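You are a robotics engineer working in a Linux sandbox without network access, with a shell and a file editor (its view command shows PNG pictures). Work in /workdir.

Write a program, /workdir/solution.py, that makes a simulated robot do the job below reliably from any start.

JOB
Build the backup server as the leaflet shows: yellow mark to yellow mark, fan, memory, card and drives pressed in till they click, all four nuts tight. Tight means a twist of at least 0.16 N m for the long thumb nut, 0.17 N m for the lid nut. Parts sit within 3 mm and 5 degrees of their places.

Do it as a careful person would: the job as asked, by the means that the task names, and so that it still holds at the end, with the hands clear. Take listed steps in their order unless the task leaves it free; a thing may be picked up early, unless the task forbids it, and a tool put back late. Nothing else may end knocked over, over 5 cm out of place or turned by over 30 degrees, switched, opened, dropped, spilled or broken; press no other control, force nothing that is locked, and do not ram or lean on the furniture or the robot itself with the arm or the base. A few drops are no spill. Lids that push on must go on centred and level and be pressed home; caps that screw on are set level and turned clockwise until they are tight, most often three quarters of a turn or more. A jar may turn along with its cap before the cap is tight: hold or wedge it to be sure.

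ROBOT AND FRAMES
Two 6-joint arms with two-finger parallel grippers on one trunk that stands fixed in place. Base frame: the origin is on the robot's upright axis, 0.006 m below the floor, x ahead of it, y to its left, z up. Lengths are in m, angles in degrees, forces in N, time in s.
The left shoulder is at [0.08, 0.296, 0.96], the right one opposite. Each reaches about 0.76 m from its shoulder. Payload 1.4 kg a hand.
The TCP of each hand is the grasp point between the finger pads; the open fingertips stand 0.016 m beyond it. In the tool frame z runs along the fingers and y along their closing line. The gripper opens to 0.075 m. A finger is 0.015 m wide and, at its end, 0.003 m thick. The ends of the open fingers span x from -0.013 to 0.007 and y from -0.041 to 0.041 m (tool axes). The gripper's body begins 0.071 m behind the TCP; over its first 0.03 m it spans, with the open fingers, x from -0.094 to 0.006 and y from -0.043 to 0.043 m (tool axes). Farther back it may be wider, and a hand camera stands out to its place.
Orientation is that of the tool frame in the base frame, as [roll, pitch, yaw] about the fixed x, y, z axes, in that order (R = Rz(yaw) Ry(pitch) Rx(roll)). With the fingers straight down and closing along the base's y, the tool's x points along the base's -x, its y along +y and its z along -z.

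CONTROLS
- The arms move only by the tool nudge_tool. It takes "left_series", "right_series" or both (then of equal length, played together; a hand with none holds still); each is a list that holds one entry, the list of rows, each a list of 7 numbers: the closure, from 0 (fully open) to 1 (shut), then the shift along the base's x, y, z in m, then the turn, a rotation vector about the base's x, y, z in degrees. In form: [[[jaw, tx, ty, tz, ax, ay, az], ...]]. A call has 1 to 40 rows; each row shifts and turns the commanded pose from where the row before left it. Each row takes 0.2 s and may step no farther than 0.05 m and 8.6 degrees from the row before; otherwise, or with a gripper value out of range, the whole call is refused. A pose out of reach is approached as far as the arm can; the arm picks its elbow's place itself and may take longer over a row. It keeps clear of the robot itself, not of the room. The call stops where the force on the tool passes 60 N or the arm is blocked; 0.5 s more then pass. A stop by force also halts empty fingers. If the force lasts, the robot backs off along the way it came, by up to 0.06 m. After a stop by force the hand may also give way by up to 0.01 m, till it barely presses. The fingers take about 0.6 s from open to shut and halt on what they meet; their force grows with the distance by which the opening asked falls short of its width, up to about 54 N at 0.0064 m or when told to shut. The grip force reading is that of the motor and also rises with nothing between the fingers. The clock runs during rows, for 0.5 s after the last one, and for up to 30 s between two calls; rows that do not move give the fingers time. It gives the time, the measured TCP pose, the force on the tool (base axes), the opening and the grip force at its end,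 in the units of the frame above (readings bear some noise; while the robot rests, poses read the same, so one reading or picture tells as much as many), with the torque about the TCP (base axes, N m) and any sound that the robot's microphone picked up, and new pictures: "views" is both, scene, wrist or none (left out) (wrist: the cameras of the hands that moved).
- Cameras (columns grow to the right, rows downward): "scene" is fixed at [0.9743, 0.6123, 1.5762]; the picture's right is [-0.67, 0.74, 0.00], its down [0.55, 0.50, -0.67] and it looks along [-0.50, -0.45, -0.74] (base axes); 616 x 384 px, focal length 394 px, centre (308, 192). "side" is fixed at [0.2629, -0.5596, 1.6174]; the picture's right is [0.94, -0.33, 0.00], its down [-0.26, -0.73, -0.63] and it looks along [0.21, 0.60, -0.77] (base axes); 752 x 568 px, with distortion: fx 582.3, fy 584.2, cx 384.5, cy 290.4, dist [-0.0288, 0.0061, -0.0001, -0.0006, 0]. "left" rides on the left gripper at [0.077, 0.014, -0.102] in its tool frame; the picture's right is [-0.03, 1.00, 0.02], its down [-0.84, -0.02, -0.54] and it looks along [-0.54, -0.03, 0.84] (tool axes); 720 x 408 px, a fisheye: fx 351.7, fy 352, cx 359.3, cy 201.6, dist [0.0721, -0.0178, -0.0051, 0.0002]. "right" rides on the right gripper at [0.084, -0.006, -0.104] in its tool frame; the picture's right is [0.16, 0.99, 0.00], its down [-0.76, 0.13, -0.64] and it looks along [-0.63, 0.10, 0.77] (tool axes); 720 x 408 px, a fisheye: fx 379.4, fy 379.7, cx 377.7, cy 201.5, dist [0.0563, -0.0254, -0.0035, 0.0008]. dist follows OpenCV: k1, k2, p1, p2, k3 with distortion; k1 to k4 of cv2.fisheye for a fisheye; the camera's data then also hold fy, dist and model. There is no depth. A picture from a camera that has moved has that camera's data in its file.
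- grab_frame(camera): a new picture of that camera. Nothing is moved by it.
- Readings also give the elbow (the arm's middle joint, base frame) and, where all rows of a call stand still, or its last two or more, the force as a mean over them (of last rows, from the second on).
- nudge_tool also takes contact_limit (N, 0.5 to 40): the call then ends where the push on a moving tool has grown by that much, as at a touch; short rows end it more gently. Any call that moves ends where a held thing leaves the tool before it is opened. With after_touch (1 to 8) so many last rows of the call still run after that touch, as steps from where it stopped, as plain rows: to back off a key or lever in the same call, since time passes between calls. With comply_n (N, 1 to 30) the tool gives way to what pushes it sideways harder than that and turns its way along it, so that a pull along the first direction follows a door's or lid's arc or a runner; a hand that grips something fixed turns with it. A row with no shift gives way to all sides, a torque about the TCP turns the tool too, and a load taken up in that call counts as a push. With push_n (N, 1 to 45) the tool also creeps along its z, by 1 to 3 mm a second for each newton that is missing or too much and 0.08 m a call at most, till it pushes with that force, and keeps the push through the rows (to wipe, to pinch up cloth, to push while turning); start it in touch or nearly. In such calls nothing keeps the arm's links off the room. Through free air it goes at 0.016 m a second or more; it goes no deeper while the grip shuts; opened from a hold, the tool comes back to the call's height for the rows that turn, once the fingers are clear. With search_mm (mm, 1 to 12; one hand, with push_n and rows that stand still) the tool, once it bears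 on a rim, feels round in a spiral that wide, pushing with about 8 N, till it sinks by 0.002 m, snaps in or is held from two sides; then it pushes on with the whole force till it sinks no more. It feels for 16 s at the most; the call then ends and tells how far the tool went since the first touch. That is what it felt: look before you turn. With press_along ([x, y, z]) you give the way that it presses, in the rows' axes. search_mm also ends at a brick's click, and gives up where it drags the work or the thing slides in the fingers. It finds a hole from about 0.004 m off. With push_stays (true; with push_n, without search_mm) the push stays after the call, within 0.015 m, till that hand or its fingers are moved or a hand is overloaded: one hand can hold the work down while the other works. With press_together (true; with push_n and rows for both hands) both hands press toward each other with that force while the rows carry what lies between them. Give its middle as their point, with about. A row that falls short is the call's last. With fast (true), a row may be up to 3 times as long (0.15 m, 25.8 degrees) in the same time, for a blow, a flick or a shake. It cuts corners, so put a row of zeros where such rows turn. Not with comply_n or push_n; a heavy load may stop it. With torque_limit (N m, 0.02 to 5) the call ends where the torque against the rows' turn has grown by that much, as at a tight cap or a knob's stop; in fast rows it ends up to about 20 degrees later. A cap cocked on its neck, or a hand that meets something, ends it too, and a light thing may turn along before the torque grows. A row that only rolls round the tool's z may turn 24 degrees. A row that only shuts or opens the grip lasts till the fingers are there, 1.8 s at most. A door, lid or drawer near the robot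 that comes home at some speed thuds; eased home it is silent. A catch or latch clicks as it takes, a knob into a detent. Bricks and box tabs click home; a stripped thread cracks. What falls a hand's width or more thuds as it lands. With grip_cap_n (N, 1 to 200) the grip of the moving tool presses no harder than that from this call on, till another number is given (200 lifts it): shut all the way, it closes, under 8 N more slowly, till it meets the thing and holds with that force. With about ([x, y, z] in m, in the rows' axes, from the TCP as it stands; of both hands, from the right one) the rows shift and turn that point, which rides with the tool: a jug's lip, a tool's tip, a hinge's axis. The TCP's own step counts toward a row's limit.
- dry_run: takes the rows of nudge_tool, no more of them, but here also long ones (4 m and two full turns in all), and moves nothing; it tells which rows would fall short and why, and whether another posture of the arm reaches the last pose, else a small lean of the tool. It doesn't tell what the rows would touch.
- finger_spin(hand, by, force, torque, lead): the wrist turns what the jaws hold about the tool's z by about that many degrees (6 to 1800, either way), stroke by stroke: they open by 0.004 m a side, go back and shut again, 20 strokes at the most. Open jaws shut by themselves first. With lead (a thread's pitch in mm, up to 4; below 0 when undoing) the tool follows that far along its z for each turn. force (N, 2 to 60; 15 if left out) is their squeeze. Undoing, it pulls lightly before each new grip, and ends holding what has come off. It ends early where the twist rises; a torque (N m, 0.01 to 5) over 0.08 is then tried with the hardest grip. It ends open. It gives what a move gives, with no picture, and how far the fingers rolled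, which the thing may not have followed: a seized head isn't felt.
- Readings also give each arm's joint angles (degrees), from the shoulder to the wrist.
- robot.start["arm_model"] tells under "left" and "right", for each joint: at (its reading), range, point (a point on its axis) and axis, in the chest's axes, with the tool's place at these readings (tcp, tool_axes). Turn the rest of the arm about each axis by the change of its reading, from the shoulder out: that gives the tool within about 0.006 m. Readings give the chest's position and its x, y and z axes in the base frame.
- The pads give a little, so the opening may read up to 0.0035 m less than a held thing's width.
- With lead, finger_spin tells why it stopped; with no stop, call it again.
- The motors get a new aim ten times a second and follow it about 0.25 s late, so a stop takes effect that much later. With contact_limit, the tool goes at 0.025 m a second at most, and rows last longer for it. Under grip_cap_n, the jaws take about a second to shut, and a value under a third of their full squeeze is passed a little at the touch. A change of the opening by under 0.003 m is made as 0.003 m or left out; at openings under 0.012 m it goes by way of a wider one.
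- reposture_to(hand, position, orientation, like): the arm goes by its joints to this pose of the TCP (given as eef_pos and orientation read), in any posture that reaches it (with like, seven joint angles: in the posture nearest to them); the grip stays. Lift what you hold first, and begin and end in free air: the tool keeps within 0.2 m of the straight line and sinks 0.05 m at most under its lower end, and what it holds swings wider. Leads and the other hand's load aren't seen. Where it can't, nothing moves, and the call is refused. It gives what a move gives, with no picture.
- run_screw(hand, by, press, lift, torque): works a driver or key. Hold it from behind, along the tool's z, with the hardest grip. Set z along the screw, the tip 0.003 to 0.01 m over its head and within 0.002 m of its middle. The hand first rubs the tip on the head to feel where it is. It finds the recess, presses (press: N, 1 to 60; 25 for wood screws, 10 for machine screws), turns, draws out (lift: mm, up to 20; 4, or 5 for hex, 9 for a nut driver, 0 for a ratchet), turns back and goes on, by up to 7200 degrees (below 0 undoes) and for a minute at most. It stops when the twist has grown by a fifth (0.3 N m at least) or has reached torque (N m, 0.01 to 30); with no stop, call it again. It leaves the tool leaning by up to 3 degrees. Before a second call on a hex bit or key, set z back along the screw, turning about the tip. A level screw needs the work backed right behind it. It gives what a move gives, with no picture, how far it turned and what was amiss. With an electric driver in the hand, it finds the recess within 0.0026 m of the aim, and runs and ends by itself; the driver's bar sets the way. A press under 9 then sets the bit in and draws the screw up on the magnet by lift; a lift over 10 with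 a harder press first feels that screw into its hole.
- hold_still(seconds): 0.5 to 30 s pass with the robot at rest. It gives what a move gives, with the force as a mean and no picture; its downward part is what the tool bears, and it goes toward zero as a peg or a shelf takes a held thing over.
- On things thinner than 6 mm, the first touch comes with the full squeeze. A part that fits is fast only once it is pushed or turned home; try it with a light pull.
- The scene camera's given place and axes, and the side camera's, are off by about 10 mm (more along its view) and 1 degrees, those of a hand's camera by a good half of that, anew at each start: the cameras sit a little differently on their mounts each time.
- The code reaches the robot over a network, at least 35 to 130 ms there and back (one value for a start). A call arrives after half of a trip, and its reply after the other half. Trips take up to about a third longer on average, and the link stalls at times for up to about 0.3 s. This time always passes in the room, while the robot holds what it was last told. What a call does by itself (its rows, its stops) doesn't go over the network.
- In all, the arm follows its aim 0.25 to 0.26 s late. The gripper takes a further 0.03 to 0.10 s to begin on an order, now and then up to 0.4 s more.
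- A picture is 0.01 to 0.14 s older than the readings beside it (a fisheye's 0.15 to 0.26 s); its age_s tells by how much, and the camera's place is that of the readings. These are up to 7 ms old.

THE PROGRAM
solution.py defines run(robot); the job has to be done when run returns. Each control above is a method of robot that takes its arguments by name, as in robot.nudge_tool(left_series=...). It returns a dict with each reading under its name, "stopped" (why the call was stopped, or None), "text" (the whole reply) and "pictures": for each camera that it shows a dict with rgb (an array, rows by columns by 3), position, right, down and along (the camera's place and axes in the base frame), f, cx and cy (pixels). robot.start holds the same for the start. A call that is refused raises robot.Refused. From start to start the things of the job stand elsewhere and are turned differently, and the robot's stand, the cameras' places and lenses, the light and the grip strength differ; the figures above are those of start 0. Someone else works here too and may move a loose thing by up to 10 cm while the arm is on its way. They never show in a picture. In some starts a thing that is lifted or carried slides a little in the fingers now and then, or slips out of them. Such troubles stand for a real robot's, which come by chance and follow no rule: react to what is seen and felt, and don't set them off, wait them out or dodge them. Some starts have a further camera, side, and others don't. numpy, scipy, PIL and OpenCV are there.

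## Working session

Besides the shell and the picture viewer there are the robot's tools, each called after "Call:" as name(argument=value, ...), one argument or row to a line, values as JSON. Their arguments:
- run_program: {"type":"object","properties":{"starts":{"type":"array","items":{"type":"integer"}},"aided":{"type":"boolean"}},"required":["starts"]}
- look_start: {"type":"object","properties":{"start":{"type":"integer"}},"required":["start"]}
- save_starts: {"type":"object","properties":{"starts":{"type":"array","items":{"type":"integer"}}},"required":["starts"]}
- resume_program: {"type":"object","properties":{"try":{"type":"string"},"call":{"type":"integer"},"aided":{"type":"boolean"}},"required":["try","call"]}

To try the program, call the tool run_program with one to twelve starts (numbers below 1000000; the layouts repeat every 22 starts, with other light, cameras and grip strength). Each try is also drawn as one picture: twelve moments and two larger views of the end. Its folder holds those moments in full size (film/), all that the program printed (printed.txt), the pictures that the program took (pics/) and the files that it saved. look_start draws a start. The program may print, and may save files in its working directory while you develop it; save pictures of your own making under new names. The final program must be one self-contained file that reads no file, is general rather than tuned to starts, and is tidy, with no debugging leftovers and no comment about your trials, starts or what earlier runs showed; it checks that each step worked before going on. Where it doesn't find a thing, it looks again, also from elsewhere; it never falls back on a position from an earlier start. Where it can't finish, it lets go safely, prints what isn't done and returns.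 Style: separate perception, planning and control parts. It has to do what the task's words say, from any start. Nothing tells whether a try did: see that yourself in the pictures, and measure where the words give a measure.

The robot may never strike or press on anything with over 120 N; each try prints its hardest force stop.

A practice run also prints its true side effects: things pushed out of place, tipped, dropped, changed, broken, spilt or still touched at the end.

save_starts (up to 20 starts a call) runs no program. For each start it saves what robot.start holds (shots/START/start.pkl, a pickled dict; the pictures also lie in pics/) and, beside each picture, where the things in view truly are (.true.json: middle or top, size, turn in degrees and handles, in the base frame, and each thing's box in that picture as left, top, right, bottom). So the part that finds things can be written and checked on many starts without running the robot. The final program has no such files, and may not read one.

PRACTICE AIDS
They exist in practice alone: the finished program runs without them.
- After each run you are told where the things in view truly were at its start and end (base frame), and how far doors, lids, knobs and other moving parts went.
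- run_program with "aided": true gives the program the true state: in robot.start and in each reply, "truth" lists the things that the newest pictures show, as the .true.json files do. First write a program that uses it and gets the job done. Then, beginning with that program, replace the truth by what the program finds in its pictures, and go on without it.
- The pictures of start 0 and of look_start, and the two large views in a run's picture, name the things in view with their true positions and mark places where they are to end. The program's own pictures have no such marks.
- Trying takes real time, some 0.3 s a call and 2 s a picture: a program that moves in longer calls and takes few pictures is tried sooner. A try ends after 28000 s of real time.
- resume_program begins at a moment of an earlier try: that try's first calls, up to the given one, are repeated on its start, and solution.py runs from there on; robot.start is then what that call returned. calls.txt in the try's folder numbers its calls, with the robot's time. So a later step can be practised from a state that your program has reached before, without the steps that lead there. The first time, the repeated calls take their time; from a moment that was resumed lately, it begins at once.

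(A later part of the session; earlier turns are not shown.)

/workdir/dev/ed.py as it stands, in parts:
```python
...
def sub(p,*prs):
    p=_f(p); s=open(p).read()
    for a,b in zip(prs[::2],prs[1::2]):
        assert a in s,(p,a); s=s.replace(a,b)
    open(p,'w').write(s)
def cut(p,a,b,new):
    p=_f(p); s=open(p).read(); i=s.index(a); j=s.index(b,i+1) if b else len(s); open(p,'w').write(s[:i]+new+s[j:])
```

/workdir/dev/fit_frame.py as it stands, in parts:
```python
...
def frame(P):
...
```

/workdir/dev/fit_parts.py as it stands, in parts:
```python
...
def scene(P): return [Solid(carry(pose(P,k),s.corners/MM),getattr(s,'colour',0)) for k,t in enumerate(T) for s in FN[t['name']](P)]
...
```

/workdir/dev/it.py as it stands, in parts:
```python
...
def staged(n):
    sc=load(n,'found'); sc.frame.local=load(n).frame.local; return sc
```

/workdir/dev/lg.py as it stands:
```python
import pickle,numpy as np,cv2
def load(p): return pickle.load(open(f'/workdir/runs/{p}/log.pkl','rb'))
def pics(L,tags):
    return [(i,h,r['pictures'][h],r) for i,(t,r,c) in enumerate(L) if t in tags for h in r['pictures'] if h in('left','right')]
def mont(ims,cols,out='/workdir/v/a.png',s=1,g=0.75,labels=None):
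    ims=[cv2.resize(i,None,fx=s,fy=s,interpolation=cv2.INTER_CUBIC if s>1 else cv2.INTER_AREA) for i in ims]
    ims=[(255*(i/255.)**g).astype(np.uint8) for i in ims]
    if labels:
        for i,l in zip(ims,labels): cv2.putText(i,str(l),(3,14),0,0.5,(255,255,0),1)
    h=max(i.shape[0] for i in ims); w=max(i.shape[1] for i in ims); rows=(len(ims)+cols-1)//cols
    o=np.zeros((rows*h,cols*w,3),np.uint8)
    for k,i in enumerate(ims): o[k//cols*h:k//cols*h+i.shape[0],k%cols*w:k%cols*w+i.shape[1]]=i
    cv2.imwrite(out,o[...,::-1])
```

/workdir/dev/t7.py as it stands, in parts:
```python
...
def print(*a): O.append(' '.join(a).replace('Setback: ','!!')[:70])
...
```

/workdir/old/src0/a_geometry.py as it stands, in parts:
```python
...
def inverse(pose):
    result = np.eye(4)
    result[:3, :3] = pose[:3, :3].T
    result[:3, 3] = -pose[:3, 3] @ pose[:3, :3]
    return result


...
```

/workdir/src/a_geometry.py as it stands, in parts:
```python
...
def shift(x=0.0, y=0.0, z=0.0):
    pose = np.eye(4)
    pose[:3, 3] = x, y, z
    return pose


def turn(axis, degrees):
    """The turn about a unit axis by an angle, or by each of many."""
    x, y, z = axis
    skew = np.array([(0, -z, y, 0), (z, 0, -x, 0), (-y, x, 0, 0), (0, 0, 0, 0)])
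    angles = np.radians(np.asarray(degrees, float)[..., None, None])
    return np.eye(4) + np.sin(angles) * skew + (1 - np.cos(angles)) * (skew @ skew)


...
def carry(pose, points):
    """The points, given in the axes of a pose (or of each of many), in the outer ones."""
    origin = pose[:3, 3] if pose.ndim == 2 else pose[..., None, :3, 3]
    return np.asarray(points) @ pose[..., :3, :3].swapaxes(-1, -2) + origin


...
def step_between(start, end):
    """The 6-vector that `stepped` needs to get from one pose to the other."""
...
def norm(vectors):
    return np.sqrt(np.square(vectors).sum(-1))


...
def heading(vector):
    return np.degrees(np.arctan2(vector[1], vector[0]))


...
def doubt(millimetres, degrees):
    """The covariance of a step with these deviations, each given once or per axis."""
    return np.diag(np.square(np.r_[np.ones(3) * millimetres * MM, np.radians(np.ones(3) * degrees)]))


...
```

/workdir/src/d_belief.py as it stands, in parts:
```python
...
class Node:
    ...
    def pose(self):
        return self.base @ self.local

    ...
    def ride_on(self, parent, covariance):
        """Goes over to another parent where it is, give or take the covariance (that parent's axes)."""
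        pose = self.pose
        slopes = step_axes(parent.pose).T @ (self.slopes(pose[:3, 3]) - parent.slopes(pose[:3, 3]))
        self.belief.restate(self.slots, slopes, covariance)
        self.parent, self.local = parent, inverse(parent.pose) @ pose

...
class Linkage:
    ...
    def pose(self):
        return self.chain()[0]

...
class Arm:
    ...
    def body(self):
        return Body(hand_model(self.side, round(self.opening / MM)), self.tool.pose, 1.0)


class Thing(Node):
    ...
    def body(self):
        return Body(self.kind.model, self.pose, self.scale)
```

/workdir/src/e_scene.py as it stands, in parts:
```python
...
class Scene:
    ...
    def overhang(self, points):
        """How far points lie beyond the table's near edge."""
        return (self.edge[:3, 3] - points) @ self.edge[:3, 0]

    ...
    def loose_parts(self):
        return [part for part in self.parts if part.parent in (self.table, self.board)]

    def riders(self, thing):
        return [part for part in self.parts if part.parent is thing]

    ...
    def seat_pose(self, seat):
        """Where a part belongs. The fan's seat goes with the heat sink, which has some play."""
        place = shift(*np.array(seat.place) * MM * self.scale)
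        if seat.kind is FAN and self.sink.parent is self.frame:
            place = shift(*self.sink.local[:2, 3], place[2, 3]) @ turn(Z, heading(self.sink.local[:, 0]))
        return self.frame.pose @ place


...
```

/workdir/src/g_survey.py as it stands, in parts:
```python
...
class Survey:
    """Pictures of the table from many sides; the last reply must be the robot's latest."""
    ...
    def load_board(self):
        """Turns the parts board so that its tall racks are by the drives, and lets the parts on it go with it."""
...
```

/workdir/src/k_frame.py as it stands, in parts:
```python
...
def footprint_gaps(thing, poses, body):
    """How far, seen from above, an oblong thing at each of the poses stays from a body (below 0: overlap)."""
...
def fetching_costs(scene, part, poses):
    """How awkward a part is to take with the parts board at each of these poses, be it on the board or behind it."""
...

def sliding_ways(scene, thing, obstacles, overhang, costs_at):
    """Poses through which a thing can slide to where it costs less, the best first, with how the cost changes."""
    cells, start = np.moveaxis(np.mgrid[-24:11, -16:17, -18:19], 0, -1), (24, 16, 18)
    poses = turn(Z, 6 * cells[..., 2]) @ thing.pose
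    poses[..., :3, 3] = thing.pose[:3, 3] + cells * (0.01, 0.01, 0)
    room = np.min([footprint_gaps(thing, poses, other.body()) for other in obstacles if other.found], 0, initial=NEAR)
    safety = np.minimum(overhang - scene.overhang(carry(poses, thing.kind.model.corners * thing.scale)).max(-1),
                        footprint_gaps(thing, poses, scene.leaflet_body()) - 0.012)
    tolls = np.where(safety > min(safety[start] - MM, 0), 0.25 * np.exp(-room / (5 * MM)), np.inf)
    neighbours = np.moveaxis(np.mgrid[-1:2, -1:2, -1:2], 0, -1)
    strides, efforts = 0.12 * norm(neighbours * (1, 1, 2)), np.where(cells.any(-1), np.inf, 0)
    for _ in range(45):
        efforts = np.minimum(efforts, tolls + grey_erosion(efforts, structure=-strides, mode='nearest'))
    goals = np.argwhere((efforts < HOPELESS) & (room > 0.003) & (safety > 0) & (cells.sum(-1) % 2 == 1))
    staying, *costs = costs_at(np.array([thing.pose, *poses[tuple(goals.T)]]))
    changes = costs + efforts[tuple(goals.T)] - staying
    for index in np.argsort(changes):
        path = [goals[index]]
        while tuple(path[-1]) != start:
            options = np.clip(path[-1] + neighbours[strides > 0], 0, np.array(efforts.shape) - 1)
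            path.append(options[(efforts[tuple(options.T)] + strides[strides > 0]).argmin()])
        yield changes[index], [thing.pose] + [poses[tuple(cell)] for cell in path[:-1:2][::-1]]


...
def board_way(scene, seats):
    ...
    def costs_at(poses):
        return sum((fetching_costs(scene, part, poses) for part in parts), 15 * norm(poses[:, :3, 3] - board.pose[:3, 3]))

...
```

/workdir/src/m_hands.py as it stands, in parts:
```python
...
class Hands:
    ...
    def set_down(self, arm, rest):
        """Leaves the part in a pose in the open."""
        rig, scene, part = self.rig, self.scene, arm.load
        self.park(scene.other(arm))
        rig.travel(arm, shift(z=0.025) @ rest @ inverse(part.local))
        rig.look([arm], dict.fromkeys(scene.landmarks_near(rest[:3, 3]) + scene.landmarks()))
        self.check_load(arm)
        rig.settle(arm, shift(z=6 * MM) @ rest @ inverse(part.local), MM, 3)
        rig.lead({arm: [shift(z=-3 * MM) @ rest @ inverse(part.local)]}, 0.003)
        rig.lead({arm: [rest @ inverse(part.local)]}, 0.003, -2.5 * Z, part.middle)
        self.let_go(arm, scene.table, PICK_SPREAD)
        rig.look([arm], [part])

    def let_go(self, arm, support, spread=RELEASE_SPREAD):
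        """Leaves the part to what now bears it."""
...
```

```bash
cd /workdir; cat src/o_fitting.py src/p_nuts.py; cat dev/it.py dev/t7.py
```

```text
# =============================================================================
# Control: fitting a part into its seat
# =============================================================================

TOUCH = 3.0
WEDGED = 3.2 * MM


def offset(place=(0, 0, 0), spin=(0, 0, 0)):
    return np.r_[place, spin].astype(float)


def star_strokes(first, count, radius):
    """Aims that criss-cross a growing circle and turn a part of that radius to and fro."""
    for k in range(first, first + count):
        reach = min(1 + 0.15 * k, 3.2) * MM
        yield offset(reach * turn(Z, 153 * k)[:3, 0], 0.4 * reach * np.sin(1.9 * k) / radius * Z)


class Fitting:
    """A part that goes with a hand, and its seat. Offsets are steps from home, in the frame's axes."""

    def __init__(self, hands, arm, part, seat, twin):
        self.hands, self.rig, self.scene = hands, hands.rig, hands.scene
        self.arm, self.part, self.seat, self.twin = arm, part, seat, twin
        self.entered = seat.entered * MM * self.scene.scale
        self.radius = norm(part.kind.model.corners[:, :2]).max()
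        self.watchers = [arm]

    @property
    def depth(self):
        """The height at which the part can first touch, or the fingertips if they reach below it."""
        return self.seat.depth * MM * self.scene.scale - min(0, carry(inverse(self.part.local), FINGERTIPS)[2] + MM)

    @property
    def is_fast(self):
        """Whether the part sits so fast that lifting it would lift the frame."""
        return self.seat.clicks and (self.rig.clicked or self.part.kind in ON_EDGE and self.offset()[2] < WEDGED)

    def offset(self):
        return step_between(self.twin, inverse(self.scene.seat_pose(self.seat)) @ self.part.pose)

    def tool_at(self, aim, height):
        return self.scene.seat_pose(self.seat) @ shift(z=height) @ stepped(self.twin, aim) @ inverse(self.part.local)

    def miss(self, aim):
        """How far the part is beside an aim, at its worse end."""
        step = self.offset() - aim
        return norm(step[:2]) + (0 if self.part.kind.round else 0.7 * self.radius * abs(step[5]))

    def look(self):
        """Tells whether both the part and the server were seen."""
        self.part.loosen(0.01 * IN_FINGERS)
        self.arm.tool.loosen(doubt(1, 0.4))
        self.scene.frame.loosen(doubt((0.2, 0.2, 0), (0, 0, 0.1)))
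        seen = self.rig.look(self.watchers, self.scene.landmarks() + [self.part])
        return self.part in seen and len(seen) > 1

    def post_watcher(self):
        """Brings the other hand's camera to the side of the seat."""
        skin, other = self.part.kind.model.skin, self.scene.other(self.arm)
        foot = thinned(skin[skin[:, 2] < skin[:, 2].min() + MM], self.radius / 2)
        foot = (foot + MM * (unit(foot * (1, 1, 0)) - Z)) * self.scene.scale
        posted = self.hands.watch(other, carry(shift(z=self.depth + 5 * MM) @ self.scene.seat_pose(self.seat) @ self.twin, foot))
        self.watchers = [self.arm, other] if posted else [self.arm]

    def come_over(self):
        low = self.tool_at(offset(), self.depth + 0.01)
        self.rig.travel(self.arm, raised(self.arm, low, 0.008 + 0.1 * self.radius, 0.2))
        self.post_watcher()
        self.part.loosen(doubt((2, 0.5, 2), (0.5, 3, 0.3)))

    def hover(self, height, tolerance):
        """Holds the part that high over its seat, looking and correcting till it is seen to be there."""
        for _ in range(4):
            if not (self.look() or self.look()):
                raise Setback(f'the {self.part.kind.name} cannot be seen over its seat')
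            uneven = abs(self.offset()[2] - height) + self.radius * norm(self.offset()[3:5])
            if self.miss(offset()) < tolerance and uneven < 2 * tolerance + 1.5 * MM:
                return
            self.rig.settle(self.arm, self.tool_at(offset(), height), 0.6 * tolerance, 4)

    def touch_down(self, aim, height):
        """Lowers the part till it bears lightly on what is at that height."""
        self.rig.lead({self.arm: [self.tool_at(aim, height - 2 * MM)]}, 0.003)
        self.bear(aim, -TOUCH * Z)

    def land(self):
        self.hover(self.depth + 7 * MM + 0.05 * self.radius, 3 * MM)
        self.hover(self.depth + 2 * MM + 0.015 * self.radius, MM)
        self.touch_down(offset(), self.depth)

    def bear(self, aim, force):
        """Leads the part to an offset at its present height, where it presses with a force (the frame's axes)."""
        pose = self.tool_at(aim, self.offset()[2])
        self.rig.lead({self.arm: [pose]}, 0.004, self.scene.frame.pose[:3, :3] @ force, self.part.pose[:3, 3])

    def rub(self, strokes, until):
        """Slides the part about till it has sunk to a height, with as much drag as its friction needs."""
        drag, bias = 0.6, offset()
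        for aim in strokes:
            here = self.offset()
            if here[2] < until or norm(here[:2]) > 6 * MM:
                return
            way = unit((aim - here)[:3] * (1, 1, 0))
            self.bear(aim + bias, drag * way - TOUCH * Z)
            miss = (aim - self.offset())[:3] * (1, 1, 0)
            drag = np.clip(drag + 0.15 * miss @ way / MM, 0, 3)
            bias = np.clip(bias + offset(0.3 * miss), -3 * MM, 3 * MM)

    def sink(self):
        """Takes the part, once it has entered, as far down as it goes under a light push."""
        heights = [np.inf, self.offset()[2]]
        for k in range(14):
            self.bear(self.offset() * (0.7, 0.7, 0, 0, 0, 0.5), 0.5 * turn(Z, 153 * k)[:3, 0] - 1.5 * TOUCH * Z)
            heights.append(self.offset()[2])
            if heights[-3] - heights[-1] < 0.7 * MM:
                return

    def enter(self):
        """Feels the part into its seat; where it doesn't go, lifts it and begins anew."""
        for _ in range(4):
            self.land()
            self.bear(offset(), -TOUCH * Z)
            self.rub(star_strokes(0, 18, self.radius), self.entered)
            if self.offset()[2] < self.entered:
                self.sink()
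            self.look()
            play = (4 if self.part.kind in ON_EDGE else 2.2) * MM
            if self.is_fast or self.offset()[2] < self.entered and norm(self.offset()[:2]) < play:
                return
            self.rig.lead({self.arm: [shift(z=self.depth + 0.014 - self.offset()[2]) @ self.arm.tool.pose]}, 0.005)
        raise Setback(f'the {self.part.kind.name} does not go into its seat')

    def centre(self, aim):
        """Lifts the part off and sets it on again till it is seen to bear where it is aimed."""
        bias = offset()
        for _ in range(4):
            if self.miss(aim) > MM:
                height = self.offset()[2]
                self.rig.settle(self.arm, self.tool_at(aim + bias, height + 3 * MM), 0.5 * MM, 4)
                self.touch_down(aim + bias, height)
                self.look()
                bias += 0.6 * (aim - self.offset()) * (1, 1, 0, 0, 0, 1)

    def straighten(self):
        """Sets the part upright in its slot, where it has room to lean."""
        bias = offset()
        for _ in range(3):
            if norm(self.offset()[3:5]) > np.radians(2):
                self.bear(bias, -TOUCH * Z)
                self.look()
                bias -= 0.6 * np.clip(self.offset(), -0.1, 0.1) * (0, 0, 0, 1, 1, 0)

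    def press(self):
        if self.hands.press_on(self.arm, carry(self.arm.tool.pose, PADS)):
            self.hands.park(self.scene.other(self.arm))
            self.hands.press_on(self.arm, carry(self.arm.tool.pose, PADS))
            self.post_watcher()
        self.part.loosen(doubt((1, 0, 2), (0, 1.5, 0)))
        self.look()

    def press_in(self):
        """Presses the part in till it clicks or stands safely; where it doesn't go, tries a little to either side."""
        across, thin = unit(np.cross(Z, self.seat.slot)), self.part.kind in THIN
        for aside in 0, 1.3, -1.3, 0, 2.2, -2.2:
            if thin and not self.is_fast:
                self.centre(offset(aside * MM * across))
            if not self.rig.clicked:
                self.press()
            if thin and self.is_fast:
                self.straighten()
            if self.rig.clicked or (self.is_fast and aside < 0 if thin else self.offset()[2] < self.entered):
                return
        raise Setback(f'the {self.part.kind.name} does not go into its slot')

    def lay(self):
        """Stands the fingertips on the rim of the seat, so that the part between them can drop in."""
        self.land()
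        for _ in range(4):
            self.look()
            if norm(self.offset()[:2]) < 0.5 * MM:
                return
            self.rub([offset()] * 3, -np.inf)


# =============================================================================
# Control: running a nut down its stud
# =============================================================================

PITCH = 0.8 * MM
RUNNING_GRIP = 25
SNUG, TIGHT = 0.18, 0.34  # N m as read, with the wrist's own friction


class Spanner:
    """A hand that turns a nut clockwise, stroke by stroke. Its angles count about the stud."""

    def __init__(self, hands, nut, seat):
        self.hands, self.rig, self.scene = hands, hands.rig, hands.scene
        self.nut, self.seat = nut, seat
        self.hold, self.angles = widest_stroke(self.scene, nut, seat)
        self.arm = self.hold.arm
        self.height = self.seen_height()

    def seen_height(self):
        return (inverse(self.scene.seat_pose(self.seat)) @ self.nut.pose)[2, 3]

    def tool_at(self, angles):
        return self.scene.seat_pose(self.seat) @ shift(z=max(self.height, 0)) @ turn(Z, angles) @ self.hold.pose

    def twist(self, angles, **options):
        """Turns through the angles, bearing down a little, and gives the twist (N m) that is left against it."""
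        self.rig.lead({self.arm: self.tool_at(angles)}, 0.04, -1.5 * Z, self.arm.tool.pose[:3, 3], **options)
        return self.arm.torque[2]

    def grip(self, force):
        self.rig.shut(self.arm, force)
        if abs(self.arm.opening - self.hold.width) > 4.5 * MM:
            raise Setback(f'the fingers have missed the {self.nut.kind.name}')

    def stroke(self):
        """Grips, turns, lets go and swings back. Gives the twist that was met."""
        rig, arm = self.rig, self.arm
        self.grip(RUNNING_GRIP)
        met = self.twist(self.angles[1:], fast=True)
        self.height -= PITCH * np.ptp(self.angles) / 360
        rig.open(arm, self.hold.width + PICK_SPREAD)
        rig.lead({arm: self.tool_at(self.angles[::-1])}, 0.04, fast=True)
        rig.settle(arm, self.tool_at(self.angles[0]), 1.5 * MM, 2)
        return met

    def come_on(self):
        self.hands.park(self.scene.other(self.arm))
        self.rig.travel(self.arm, self.tool_at(self.angles[0]) @ shift(z=-APPROACH), self.hold.width + PICK_SPREAD)
        self.rig.look([self.arm], self.scene.landmarks() + [self.nut])
        self.height = self.seen_height()
        for back in 0.7 * APPROACH, 0:
            self.rig.settle(self.arm, self.tool_at(self.angles[0]) @ shift(z=-back), MM, 2)

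    def tighten(self):
        """Twists a little at a time with the hardest grip, and tells whether the nut has withstood enough."""
        self.grip(FULL_GRIP)
        tight = any(self.twist(self.angles[:1] - angle) > TIGHT for angle in (3, 4.5, 6, 8, 11, 15, 20, 27))
        self.rig.open(self.arm, self.hold.width + PICK_SPREAD)
        self.rig.settle(self.arm, self.tool_at(self.angles[0]), 1.5 * MM, 2)
        return tight

    def run_down(self):
        """Turns the nut till it is tight, or has had more turns than its height calls for."""
        self.come_on()
        tight = False
        while not tight and self.height > -2.5 * MM:
            met = self.stroke()
            tight = (met > SNUG and self.height < 3 * MM or self.height < -1.5 * MM) and self.tighten()
        self.hands.withdraw(self.arm)
        return tight
from e2 import *
def load(n,w='drag'):
    sc=pickle.load(open('/workdir/surv/%s_%s.sc'%(w,n),'rb')); sc.false_finds=[]; sc.random=np.random.default_rng(0); sc.variety=0; return sc
def staged(n):
    sc=load(n,'found'); sc.frame.local=load(n).frame.local; return sc
# whole job on a kinematic fake, from found scenes
from e2 import *
import e2
exec(open('logs.py').read().split('D.o=[]')[0])
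O=[]; say=lambda *a:None
def g(h): return '%s(%.0f,%.0f)'%(h.arm.name[0],slant(h.pose),1e3*norm(carry(h.pose,FINGERTIPS)[:2]))
Rig.look=lambda s,a,t:list(t)
Job.look_round=lambda s:O.append('SURVEY')
@wrap(Hands,'reach_for')
def _(s,go,hold,part):
    D.width=hold.width; l=inverse(hold.pose); w=norm(sb(l,squared(part.kind,l))[3:]); O.append(g(hold)+('w%.0f'%w if w>3 else '')); go()
@wrap(Hands,'slide')
def _(s,go,th,way):
    D.width=th.kind.pinches[0].width*MM; O.append(('FRAME %.2f,%.2f,%.0f'%(*way[-1][:2,3],heading(way[-1][:,0]))) if th.kind is FRAME else 'BOARD %d,%d,%d'%tuple(sb(way[0],way[-1])[[0,1,5]]) if way[-1] is not D.j.board_home else 'back'); go()
    if way[-1] is not D.j.board_home: pickle.dump(s.scene,open(D.f.replace('found','drag'),'wb'))
@wrap(Hands,'set_down')
def _(s,go,arm,rest):
    p=arm.load; O.append('dn' if rest[2,2]>.5 else 'LAY'); go(); p.put(s.scene.table,rest,doubt(1,1))
@wrap(Hands,'hand_over')
def _(s,go,*a): O.append('=>'); go()
@wrap(Itinerary,'from_hold')
def _(s,go,h):
    r=go()
    if r.action=='seat' and r.cost>6: O.append('c%.0f'%r.cost)
    return r
@wrap(Hands,'watch')
def _(s,go,*a):
    r=go()
    if not r: O.append('NOWATCH')
    return r
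def rd(s):
    s.come_on(); s.hands.withdraw(s.arm)
    if np.ptp(s.angles)<140 or slant(s.hold.pose)>17: O.append('sp%d/%.0f'%(np.ptp(s.angles),slant(s.hold.pose)))
    return True
Spanner.run_down=rd
Fitting.sink=Fitting.lay=lambda s:s.rig.lead({s.arm:[s.tool_at(offset(),0)]})
Fitting.rub=lambda s,*a:s.sink(); 
def po(s,*a): s.rig.clicked=True
Fitting.press_in=po
Hands.press_on=po
_p=print
def print(*a): O.append(' '.join(a).replace('Setback: ','!!')[:70])
e2.print=print
def one(f):
    O.clear(); sc=pickle.load(open(f,'rb')); t0=time.process_time(); S0=Scene; e2.Scene=lambda st:sc; rb=FakeRobot(sc); j=Job(rb); e2.Scene=S0
    D.f=f; D.j=j; P=j.persist
    def persist(step,*a,tries=2):
        n=len(O); P(step,*a,tries=2)
        if step==j.install:
            seat=a[0]; o=O[n:]; del O[n:]
            if len(o)>1 or 'w' in ''.join(o): O.append('|%d:'%SEATS.index(seat)+' '.join(o))
            for a in sc.arms:
                if a.load: a.load.parent=None; a.load=None; j.rig.open(a)
            if seat not in j.placed: p=[p for p in sc.parts if p.kind is seat.kind and p.parent is not sc.frame][0]; p.put(sc.frame,sc.seat_pose(seat),doubt(1,1)); j.placed[seat]=p; j.clicked.add(seat)
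        return True
    j.persist=persist
    try:
        sc.false_finds=[]; sc.random=np.random.default_rng(0); sc.variety=0
        Survey.load_board(types.SimpleNamespace(scene=sc)); j.build()
    except Exception: O.append('\n'.join(l for l in traceback.format_exc().split('\n')[-7:] if '^^' not in l))
    return '%s t%.0f cpu%.0f '%(f[-6:-3],rb.t,time.process_time()-t0)+' '.join(O)
if __name__=='__main__':
    from multiprocessing import Pool
    with Pool(2,maxtasksperchild=1) as p:
        for o in p.imap(one,sorted(f for a in sys.argv[1:] for f in glob.glob('/workdir/surv/found_%s.sc'%a))): _p(o,flush=True)
```

```bash
cd /workdir/dev; cat logs.py; cat mp.py; cat e2.py; cat ed.py
```

```text
# dev logging by wrapping
def wrap(cls,name):
    def deco(f):
        old=getattr(cls,name); setattr(cls,name,lambda s,*a,**k:f(s,lambda:old(s,*a,**k),*a,**k))
    return deco
D.o=[]; D.bear=[]; D.pics=True
def short(th): return th.kind.name.split()[-1][:5]
@wrap(Sight,'believe')
def _(s,go,node,f,*a,**k):
    if isinstance(node,Thing): D.o.append('%s:%s %.2f/%d d%.1f'%(s.arm.name[0],short(node),f.score,f.count,norm(sb(s.relative(node,1)[0],f.pose)[:3])))
    return go()
@wrap(Rig,'sights')
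def _(s,go,arms):
    D.sights=go(); pickle.dump(s.scene,open('sc_%d.pkl'%D.n,'wb')); return D.sights
@wrap(Rig,'look')
def _(s,go,arms,things):
    D.o=[]; r=go(); say('  #%d look'%D.n,*D.o,*['MISS '+short(t) for t in things if t not in r])
    for si in D.sights: cv2.imwrite('o_%d%s.jpg'%(D.n,si.arm.name[0]),overlay(si,[t for t in things if t.found],k=2)[...,::-1])
    return r
def mmdeg(o): return np.r_[o[:3]*1e3,np.degrees(o[3:])].round(1)
def true_off(sc,part,seat):
    try: return (true_rel(sc,part)-np.r_[seat.place,0,0]).round(1)
    except Exception: return None
def flush():
    if D.bear:
        with open('rub.txt','a') as f: print('#%d'%D.n,'\n',np.array2string(np.array(D.bear).round(1).T,max_line_width=400),file=f)
        say('     strokes',len(D.bear),'z',' '.join('%.1f'%b[2] for b in D.bear)); D.bear=[]
@wrap(Fitting,'look')
def _(s,go):
    flush(); b=mmdeg(s.offset()); r=go(); say('     was',b[:3],'est',mmdeg(s.offset()),'true',true_off(s.scene,s.part,s.seat)); return r
@wrap(Fitting,'bear')
def _(s,go,aim,force):
    go(); D.bear.append(np.r_[mmdeg(s.offset()),aim[:2]*1e3,force[:2],s.arm.force[2]])
@wrap(Hands,'watch')
def _(s,go,arm,points):
    t=time.process_time(); r=go(); e=arm.camera.pose[:3,3]-points.mean(0); o=s.scene.other(arm).camera.pose[:3,3]-points.mean(0)
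    say('  vantage',r,'el %.0f d %.2f apart %.0f cpu %.1f'%(90-angle_between(e,Z),norm(e),angle_between(e,o),time.process_time()-t)); return r
@wrap(Hands,'grip')
def _(s,go,hold,part):
    say('  miss',sb(part.pose@hold.pose,hold.arm.tool.pose).round(1)); go(); say('  width %.1f/%.1f'%(hold.arm.opening*1e3,hold.width*1e3),D.last[hold.arm.name+'_gripper_force'])
@wrap(Rig,'lead')
def _(s,go,paths,stride=0,force=np.zeros(3),*a,**k):
    r=go()
    if norm(force)>8:
        for arm,p in paths.items(): say('     press',force[2],sb(p[-1],arm.tool.pose).round(1),arm.force)
    return r
@wrap(Spanner,'twist')
def _(s,go,angles,**k):
    T0=s.arm.torque[2]; r=go(); say('     twist %.0f'%np.ptp(angles),'T %.2f>%.2f'%(T0,r),'lag',sb(s.tool_at(angles[-1]),s.arm.tool.pose).round(1),'h %.1f'%(s.height*1e3),'grip',D.last[s.arm.name+'_gripper_force'],'t',D.t); return r
_print=print
def print(*a,**k):
    if k: return _print(*a,**k)
    flush(); say('!!',*a)
    if not a[0].startswith('Setback'): _print(*a)
def gs(h): return '%s(lean %.0f off %.0f wedge %.0f)'%(h.arm.name[0],slant(h.pose),1e3*norm(carry(h.pose,FINGERTIPS)[:2]),90-angle_between(h.pose[:3,1],Z))
def true_err(sc,th):
    try:
        f=[t for t in D.truth if t['name']=='server frame'][0]; G=true_poses(f,FRAME,f['size'][0]/.26)[0]@inverse(sc.frame.pose); m=carry(G,th.middle)
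        t=min((t for t in D.truth if t['name'].endswith(th.kind.name)),key=lambda t:norm(m-t['centre'])); return round(1e3*norm((m-t['centre'])[:2])),round(angle_between(th.pose[:3,2],Z)),t['tilt']
    except Exception: return 999,0,0
@wrap(Job,'look_round')
def _(s,go):
    go(); E={t:true_err(s.scene,t) if t.found else None for t in s.scene.things}; say('* survey #%d scale %.3f'%(D.n,s.scene.scale),*['%s:%s'%(short(t),e) for t,e in E.items() if not e or e[0]>12 or abs(e[1]-e[2])>9]); checkpoint(s,'survey')
@wrap(Job,'persist')
def _(s,go,step,*a,**k):
    i=step==s.install; n=SEATS.index(a[0]) if i else step.__name__; say('* STEP' if i else '  step',n,a[0].kind.name if i else ''); r=go(); checkpoint(s,'p%s'%n); return r
@wrap(Job,'inspect')
def _(s,go,seat,arms):
    p=s.placed[seat]
    try: go()
    finally:
        if seat in s.placed: say('* => %s est %.1f %.1f %.1f'%(short(p),*np.array(s.errors(seat))*(1e3,1e3,1)),'true',true_off(s.scene,p,seat),'click',seat in s.clicked)
@wrap(Hands,'pick')
def _(s,go,hold,part): say('* pick #%d'%D.n,short(part),gs(hold),'slant %.0f'%slant(part.pose@hold.pose)); go(); say('  in hand',sb(inverse(hold.pose),part.local).round(1))
@wrap(Hands,'hand_over')
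def _(s,go,arm,t): say('* hand over #%d'%D.n,gs(t)); go(); say('  in hand',sb(inverse(t.pose),t.arm.load.local).round(1))
@wrap(Hands,'set_down')
def _(s,go,arm,rest): p=arm.load; go(); say('* set down #%d'%D.n,rest[:3,3],'off',sb(rest,p.pose)[:3].round(),true_err(s.scene,p))
@wrap(Hands,'slide')
def _(s,go,th,way): go(); say('* slid #%d'%D.n,short(th),*[np.r_[p[:2,3],heading(p[:,0])] for p in(way[0],way[-1])],'off',sb(way[-1],th.pose).round()[[0,1,5]])
@wrap(Hands,'press_on')
def _(s,go,*a): r=go(); say('  pressed #%d'%D.n,s.rig.clicked,'hindered'*r); return r
@wrap(Fitting,'come_over')
def _(s,go): go(); checkpoint((D.job,s),'ov%d'%SEATS.index(s.seat))
@wrap(Job,'build')
def _(s,go): D.job=s; go()
FAST=eval(open('/workdir/dev/fast.txt').read())
@wrap(Job,'screw_down')
def _(s,go,seat):
    if SEATS.index(seat) not in FAST: go()
@wrap(Job,'is_home')
def _(s,go,seat): return go() or SEATS.index(seat) in FAST
from e2 import *
def plan_view(scs,k=330):
    im=np.zeros((int(.78*k),int(1.12*k),3),np.uint8); px=lambda P:np.c_[(.58-P[:,1])*k,(.92-P[:,0])*k].astype(np.int32)
    for sc,col in zip(scs[::-1],[(255,255,0),(70,70,160)]):
        for b in sc.bodies()[:-1][:None if col[0]>99 else 1]: cv2.polylines(im,[cv2.convexHull(px(carry(b.pose,b.model.corners*b.scale)))],True,col)
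    sc=scs[-1]
    for s in SEATS[2:]:
        if s.kind not in(LID,FAN): cv2.polylines(im,[cv2.convexHull(px(carry(sc.seat_pose(s),s.kind.model.corners)))],True,(0,255,120))
    cv2.polylines(im,[px(carry(sc.edge,[(0,-2,0),(0,2,0)]))],False,(255,80,80))
    for a in sc.arms: cv2.circle(im,tuple(map(int,px(a.linkage.root[None])[0])),int(.5*k),(140,140,140))
    return im
if __name__=='__main__':
    mont([plan_view([pickle.load(open('/workdir/surv/%s_%s.sc'%(w,n),'rb')) for w in('found','drag')]) for n in sys.argv[1:]],4,labels=sys.argv[1:],g=1)
import sys,glob,os,time; sys.path.insert(0,'/workdir/dev')
os.environ.setdefault('OPENBLAS_NUM_THREADS','1')
from lg import *
cv2.setNumThreads(1)
for _f in sorted(glob.glob('/workdir/src/*.py')): exec(compile(open(_f).read(),_f,'exec'))
np.set_printoptions(precision=2,suppress=True,linewidth=200)
exec(open('/workdir/dev/aid.py').read())
exec(compile(open('/workdir/dev/harness.py').read(),'harness.py','exec'))
SURV=sorted((int(d.split('start')[1])%22,d.split('/')[-1]) for d in glob.glob('/workdir/runs/00[67]_start*'))
import glob
def _f(p): return glob.glob('/workdir/src/%s_*.py'%p)[0] if len(p)<3 else p
def sub(p,*prs):
    p=_f(p); s=open(p).read()
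    for a,b in zip(prs[::2],prs[1::2]):
        assert a in s,(p,a); s=s.replace(a,b)
    open(p,'w').write(s)
def cut(p,a,b,new):
    p=_f(p); s=open(p).read(); i=s.index(a); j=s.index(b,i+1) if b else len(s); open(p,'w').write(s[:i]+new+s[j:])
```

```bash
cd /workdir/dev; cat > tmp.py <<'EOF'
from it import *
import e2
for n in 'a08','a19','a13':
    sc=staged(n); Survey.load_board(types.SimpleNamespace(scene=sc))
    board=sc.board
    print(n,'frame',sc.frame.pose[:2,3].round(3),round(heading(sc.frame.pose[:,0])),'board',board.pose[:2,3].round(3),round(heading(board.pose[:,0])))
    for p in sc.parts[:5]+sc.parts[5:8]: p.put(sc.frame,sc.seat_pose(SEATS[sc.parts.index(p)]),doubt(1,1))
    parts=[p for p in sc.loose_parts() if p.kind is DRIVE]
    obstacles=[t for t in sc.things if t.parent is sc.table and t is not board]
    print([(t.kind.name,round(1e3*footprint_gaps(board,board.pose[None],t.body())[0])) for t in obstacles], 'overhang',sc.overhang(carry(board.pose,board.kind.model.corners*board.scale)).max())
    poses=np.array([shift(-d*.01)@board.pose for d in range(0,14,2)])
    for p in parts: print(p.parent is board, fetching_costs(sc,p,poses).round(1))
    f=lambda poses: sum((fetching_costs(sc,p,poses) for p in parts),15*norm(poses[:,:3,3]-board.pose[:3,3]))
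    for c,w in itertools.islice(sliding_ways(sc,board,obstacles,0.06,f),3): print(round(c,1),(step_between(w[0],w[-1])*TO_ROW)[[0,1,5]].round(3))
EOF
time python tmp.py
```

```text
a08 frame [0.43 0.03] 92 board [ 0.51 -0.27] -97
[('server frame', 13), ('lid board', 317), ('server lid', 311), ('lid nut', 52), ('lid nut', 212)] overhang -0.03209124634922649
True [17.6  6.   5.1  4.9  4.9  4.9  4.9]
True [45.  45.  21.7  6.9  5.1  4.9  4.9]
-50.3 [-0.08 -0.01  0.  ]
-50.2 [-0.07 -0.01 -6.  ]
-50.2 [-0.08 -0.02 -6.  ]
a19 frame [ 0.47 -0.07] 87 board [ 0.55 -0.35] -100
[('server frame', 5), ('lid board', 290), ('server lid', 316), ('lid nut', 174), ('lid nut', 263)] overhang -0.03689656776707277
True [45.  45.  45.   6.7  3.   2.6  2.5]
True [45.  45.  45.  45.  45.  45.   5.2]
-81.2 [-0.07 -0.06 48.  ]
-81.2 [-0.07 -0.05 42.  ]
-81.1 [-0.06 -0.05 48.  ]
a13 frame [ 0.4  -0.03] -90 board [ 0.48 -0.3 ] -94
[('server frame', 11), ('lid board', 371), ('server lid', 383), ('lid nut', 439), ('lid nut', 230)] overhang -0.06633111036076152
True [0.5 0.1 0.  0.  0.  0.  0. ]
True [45.  13.6  0.8  0.1  0.   0.   0. ]
-43.7 [-0.05  0.    0.  ]
-43.6 [-0.06 -0.01  0.  ]
-43.6 [-0.05 -0.02  0.  ]
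real	0m8.047s
user	0m7.721s
sys	0m0.311s
```

```bash
cd /workdir/dev; time python t7.py a08 a19; cat ../src/g_survey.py
```

```text
a08 t717 cpu68 r(10,1) dn r(20,2) dn FRAME 0.43,0.03,92 |6:r(10,2) => l(120,48) => r(20,22) |8:r(60,34)w8 => l(30,6) |9:r(60,4)w12 => l(30,31) |12:r(10,1) sp135/16
a19 t726 cpu43 r(10,1) dn l(0,0) dn FRAME 0.47,-0.07,87 |3:r(60,6) dn r(0,0) |7:r(13,1)w8 => l(120,29) => r(10,0) |8:r(60,35)w19 => l(30,6) |9:r(52,9)w26 c9 |12:r(10,1) sp150/25


# =============================================================================
# Perception: finding the things, first on the charts and then by their edges
# =============================================================================

class Survey:
    """Pictures of the table from many sides; the last reply must be the robot's latest."""

    def __init__(self, scene, replies):
        self.scene = scene
        self.shots = [(reply, arm) for reply, arm in pairs(replies, scene.arms) if arm.name in reply['pictures']]
        greys = {arm: [] for _, arm in self.shots}
        for sight in self.sights():
            fingers = sight.view.covered(sight.as_seen([sight.arm.body()]))[::COARSE, ::COARSE]
            greys[sight.arm].append(tones_of(sight.view)[fingers])
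        self.greys = {arm: np.median(np.vstack(tones), axis=0) for arm, tones in greys.items()}
        self.masks = [(sight.view, inverse(sight.arm.camera.pose), sight.view.covered(sight.hands)) for sight in self.sights()]

    def sights(self, indices=None):
        """Takes the arms back, in thought, to each picture in turn."""
        for index in range(len(self.shots)) if indices is None else indices:
            reply, arm = self.shots[index]
            self.scene.read(reply)
            yield Sight(self.scene, arm, reply['pictures'][arm.name])
        self.scene.read(self.shots[-1][0])

    def best_views(self, thing):
        """The pictures that show a thing, those first that show it largest and whole."""
        points, merits = carry(thing.pose, thing.kind.model.points[:60] * thing.scale), []
        for view, to_camera, hidden in self.masks:
            pixels = view.project(carry(to_camera, points))
            columns, rows = pixels[view.inside(pixels, 8)].astype(int).T
            share = np.sum(~hidden[rows, columns]) / len(points)
            merits.append((share > 0.35) * share ** 2 / norm(carry(to_camera, thing.middle)))
        return np.argsort(merits)[::-1][:np.count_nonzero(merits)]

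    def follow(self, thing, pose, leeway, most):
        """Fits a thing to the pictures, from a guess on and the best fits first, and tells how well that went."""
        thing.put(self.scene.table, pose, leeway)
        scores = dict.fromkeys(self.best_views(thing)[:most], 0.0)
        left, bar = list(scores), 0.78
        while left and bar > 0.49:
            for sight, index in zip(self.sights(tuple(left)), tuple(left)):
                fit = sight.fit(thing)
                scores[index] = fit.score * (fit.count > 15 and fit.share > 0.2)
                if scores[index] > bar and sight.take(thing, fit):
                    left.remove(index)
            bar = min(bar - 0.09, max(scores.values()) - 0.01)
        return sum(sorted(scores.values())[-3:]) / np.clip(np.count_nonzero(list(scores.values())) + 0.4, 1, 3)

    def open_cells(self, *things):
        """The cells of the chart that lie on the table, within reach, and neither under the leaflet nor near these things."""
        scene = self.scene
        cells = (scene.overhang(CHART) < 0) & (norm((abs(CHART) - scene.arms[0].linkage.root)[..., :2]) < 0.78)
        back, aside, _ = np.moveaxis(carry(inverse(scene.leaflet), CHART), -1, 0)
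        cells &= (back < 0) | (abs(aside) > 0.2 + back / 2)
        for thing in things:
            cells &= (norm((CHART - thing.middle)[..., :2]) > 0.2) | (not thing.found)
        return cells

    def find_flat(self, top, thing, allowed, leeway, least):
        """Tries a large flat thing where the top view suggests it, and keeps the best if it is good enough."""
        colours, best, where = seen_from_above(thing.kind, thing.scale), least, None
        yaws = range(0, 180, 4) if thing.kind is LID else heading(self.scene.edge[:, 1]) + np.arange(-40, 41, 4)
        for pose in itertools.islice(top.matches(colours, yaws, allowed), 4):
            pose = self.scene.table.pose @ pose @ shift(z=0.006 * (thing.kind is LID))
            if best < least + 0.25:
                with self.scene.belief.on_trial():
                    score = self.follow(thing, pose, leeway, 5)
                best, where = (score + 0.03, pose) if score > best else (best, where)
        if where is not None:
            self.follow(thing, where, leeway, None)
            top.explain(thing)

    def find_frame(self):
        """Finds the frame in single pictures, as they don't agree before it has shown how the arms truly stand."""
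        scene, leeway, greens, trials = self.scene, doubt((12, 12, 0), (0, 0, 3)), [], [(0.55, None)]
        for sight in self.sights():
            sight.fit_fingers()
            greens.append(np.sum((tones_of(sight.view) - self.greys[sight.arm]) @ (0, 1, -0.5) < -0.45))
        if scene.frame.found:
            with scene.belief.on_trial():
                trials.append((self.follow(scene.frame, scene.frame.pose, leeway, 7) + 0.1, scene.frame.pose))
        for index in np.argsort(greens)[:-7:-1]:
            if trials[-1][0] < 0.72:
                matches = TopView(self, [index]).matches(seen_from_above(FRAME, scene.scale), range(0, 360, 4), self.open_cells())
                pose = scene.table.pose @ next(matches)
                with scene.belief.on_trial():
                    trials.append((self.follow(scene.frame, pose, leeway, 7), pose))
        pose = max(trials, key=lambda trial: trial[0])[1]
        if pose is not None:
            self.follow(scene.frame, pose, leeway, None)

    def find_workplace(self):
        """Finds the table's edge, the leaflet, the lid and the boards round the frame."""
        scene, frame, top = self.scene, self.scene.frame, TopView(self)
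        top.explain(frame)
        nearer = norm(CHART) < norm(frame.pose[:2, 3]) - 0.08
        scene.edge = next(top.matches(np.repeat([[WOOD] * 251, [TABLE] * 251], 6, axis=0), np.arange(-60, 60, 0.7), nearer))
        back, aside, _ = np.moveaxis((CHART - frame.middle) @ scene.edge[:3, :3], -1, 0)
        yaws, behind = heading(scene.edge[:, 0]) + np.arange(-24, 25, 3), (back > 0.1) & (abs(aside) < 0.2)
        scene.leaflet = next(top.matches(np.repeat([[TABLE] * 91, [WHITE] * 91], 8, axis=0), yaws, behind))
        self.find_lid(top)
        for board, other in (scene.board, scene.lid), (scene.lid_board, scene.board):
            self.find_flat(top, board, self.open_cells(frame, other) & (scene.overhang(CHART) < -0.1), ON_TABLE, 0.5)

    def find_lid(self, top):
        self.find_flat(top, self.scene.lid, self.open_cells(), doubt((8, 8, 3), (1.5, 1.5, 3)), 0.7)

    def find_part(self, chart, part):
        """Tries a part at the chart's guesses, and keeps the best if it is good enough."""
        tilt = 1.5 if part.kind.round else 5
        leeway, best, where = doubt((4, 4, 3), (tilt, tilt, 9)), 0.68, None
        for cells in itertools.islice(chart.likely_cells(part.kind), 4):
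            for colour_score, pose in chart.guesses(part, cells, 6) if best < 0.85 else []:
                odds = 0.4 * colour_score + 0.04 * (pose[2, 2] - 1) - 0.25 * (pose[2, 2] < -0.5)
                odds -= 0.15 * sum(kind is part.kind and norm(place - pose[:3, 3]) < 0.02 for kind, place in self.scene.false_finds)
                if best < 0.88 + odds and colour_score > 0.08:
                    with self.scene.belief.on_trial():
                        score = self.follow(part, pose, leeway, 3) + odds
                        if score > best and not self.scene.clashes(part):
                            best, where = score, part.pose
        if where is not None:
            self.follow(part, where, leeway / 4, 6)
            chart.explain(part)

    def find_parts(self):
        """Looks for all the small parts whose places aren't known."""
        chart = ColourChart(self, self.open_cells())
        for part in sorted(self.scene.parts, key=lambda part: (part.kind in (SINK, FAN), -part.kind.model.radius)):
            if not part.found and part.kind is not LID:
                self.find_part(chart, part)

    def load_board(self):
        """Turns the parts board so that its tall racks are by the drives, and lets the parts on it go with it."""
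        scene, board = self.scene, self.scene.board
        places = {part: carry(inverse(board.pose), part.middle) for part in scene.parts if part.parent is scene.table}
        if all(part.parent is not board for part in scene.parts) and sum(places[part][1] for part in places if part.kind is DRIVE) < 0:
            board.local = board.local @ turn(Z, 180)
        for part, place in places.items():
            if (abs(place) < PARTS_BOARD.model.corners.max(0) * scene.scale - 0.004)[:2].all():
                part.ride_on(board, doubt(0, 0))

    def find_all(self):
        """Checks that the known things are still there, and looks for the others."""
        scene = self.scene
        self.find_frame()
        if not scene.frame.found or any(arm.load for arm in scene.arms):
            return
        if scene.board.found:
            self.follow(scene.board, scene.board.pose, ON_TABLE, 6)
        else:
            self.find_workplace()
        for part in scene.loose_parts():
            if self.follow(part, part.pose, AT_REST / 9, 5) < (0.45 if part.kind is FAN else 0.55):
                part.parent = None
        if not scene.lid.found:
            self.find_lid(TopView(self))
        self.find_parts()
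        if scene.board.found:
            self.load_board()
real	1m9.268s
user	1m50.883s
sys	0m0.686s
```

```bash
cd /workdir/dev; sed -i "s/sc=staged(n); Survey.load_board(types.SimpleNamespace(scene=sc))/sc=load(n)/" tmp.py; python tmp.py
```

```text
a08 frame [0.43 0.03] 92 board [ 0.51 -0.27] -97
[('server frame', 13), ('lid board', 317), ('server lid', 311), ('lid nut', -60), ('lid nut', -71)] overhang -0.03209124634922649
True [17.6  6.   5.1  4.9  4.9  4.9  4.9]
True [45.  45.  21.7  6.9  5.1  4.9  4.9]
a19 frame [ 0.47 -0.07] 87 board [ 0.55 -0.35] -100
[('server frame', 5), ('lid board', 290), ('server lid', 316), ('lid nut', -69), ('lid nut', 333)] overhang -0.03689656776707277
True [45.  45.  45.   6.7  3.   2.6  2.5]
True [45.  45.  45.  45.  45.  45.   5.2]
a13 frame [ 0.4  -0.03] -90 board [ 0.48 -0.3 ] -94
[('server frame', 11), ('lid board', 371), ('server lid', 383), ('lid nut', 439), ('lid nut', -58)] overhang -0.06633111036076152
True [0.5 0.1 0.  0.  0.  0.  0. ]
True [45.  13.6  0.8  0.1  0.   0.   0. ]
```

```bash
cd /workdir/dev; cat > tmp.py <<'EOF'
from ed import *
sub('e','''    def riders(self, thing):''','''    def bearer(self, point):
        """What bears a loose part at a point: the parts board, or else the table."""
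        half = PARTS_BOARD.model.corners.max(0) * self.scale - 0.004
        return self.board if self.board.found and (abs(carry(inverse(self.board.pose), point)) < half)[:2].all() else self.table

    def riders(self, thing):''')
cut('g','''        places = {part: carry''','''    def find_all''','''        parts = [part for part in scene.parts if part.parent is scene.table]
        drives_side = sum(carry(inverse(board.pose), part.middle)[1] for part in parts if part.kind is DRIVE)
        if drives_side < 0 and not scene.riders(board):
            board.local = board.local @ turn(Z, 180)
        for part in parts:
            part.ride_on(scene.bearer(part.middle), doubt(0, 0))

''')
sub('m','self.let_go(arm, scene.table, PICK_SPREAD)','self.let_go(arm, scene.bearer(part.middle), PICK_SPREAD)')
sub('k','''        return sum((fetching_costs(scene, part, poses) for part in parts), 15 * norm(poses[:, :3, 3] - board.pose[:3, 3]))''',
'''        return sum((fetching_costs(scene, part, poses) for part in parts), norm((poses - board.pose)[:, :3].T).T @ (6, 0, 0, 15))''')
EOF
python tmp.py; grep -n "def ride_on" -A14 ../src/d_belief.py; python - <<'EOF'
import numpy as np
poses=np.random.rand(5,4,4); b=np.random.rand(4,4)
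norm=lambda v:np.sqrt((v*v).sum(-1))
print(norm((poses-b)[:, :3].T).shape)
EOF
```

```text
95:    def ride_on(self, parent, covariance):
96-        """Goes over to another parent where it is, give or take the covariance (that parent's axes)."""
97-        pose = self.pose
98-        slopes = step_axes(parent.pose).T @ (self.slopes(pose[:3, 3]) - parent.slopes(pose[:3, 3]))
99-        self.belief.restate(self.slots, slopes, covariance)
100-        self.parent, self.local = parent, inverse(parent.pose) @ pose
101-
102-    def put(self, parent, pose, covariance):
103-        """Forgets what was known, and starts from this pose."""
104-        self.belief.restate(self.slots, np.zeros((6, len(self.belief))), covariance)
105-        self.parent, self.local = parent, inverse(parent.pose) @ pose
106-
107-    def loosen(self, covariance):
108-        self.belief.covariance[self.slots, self.slots] += covariance
109-
(4, 3)
```

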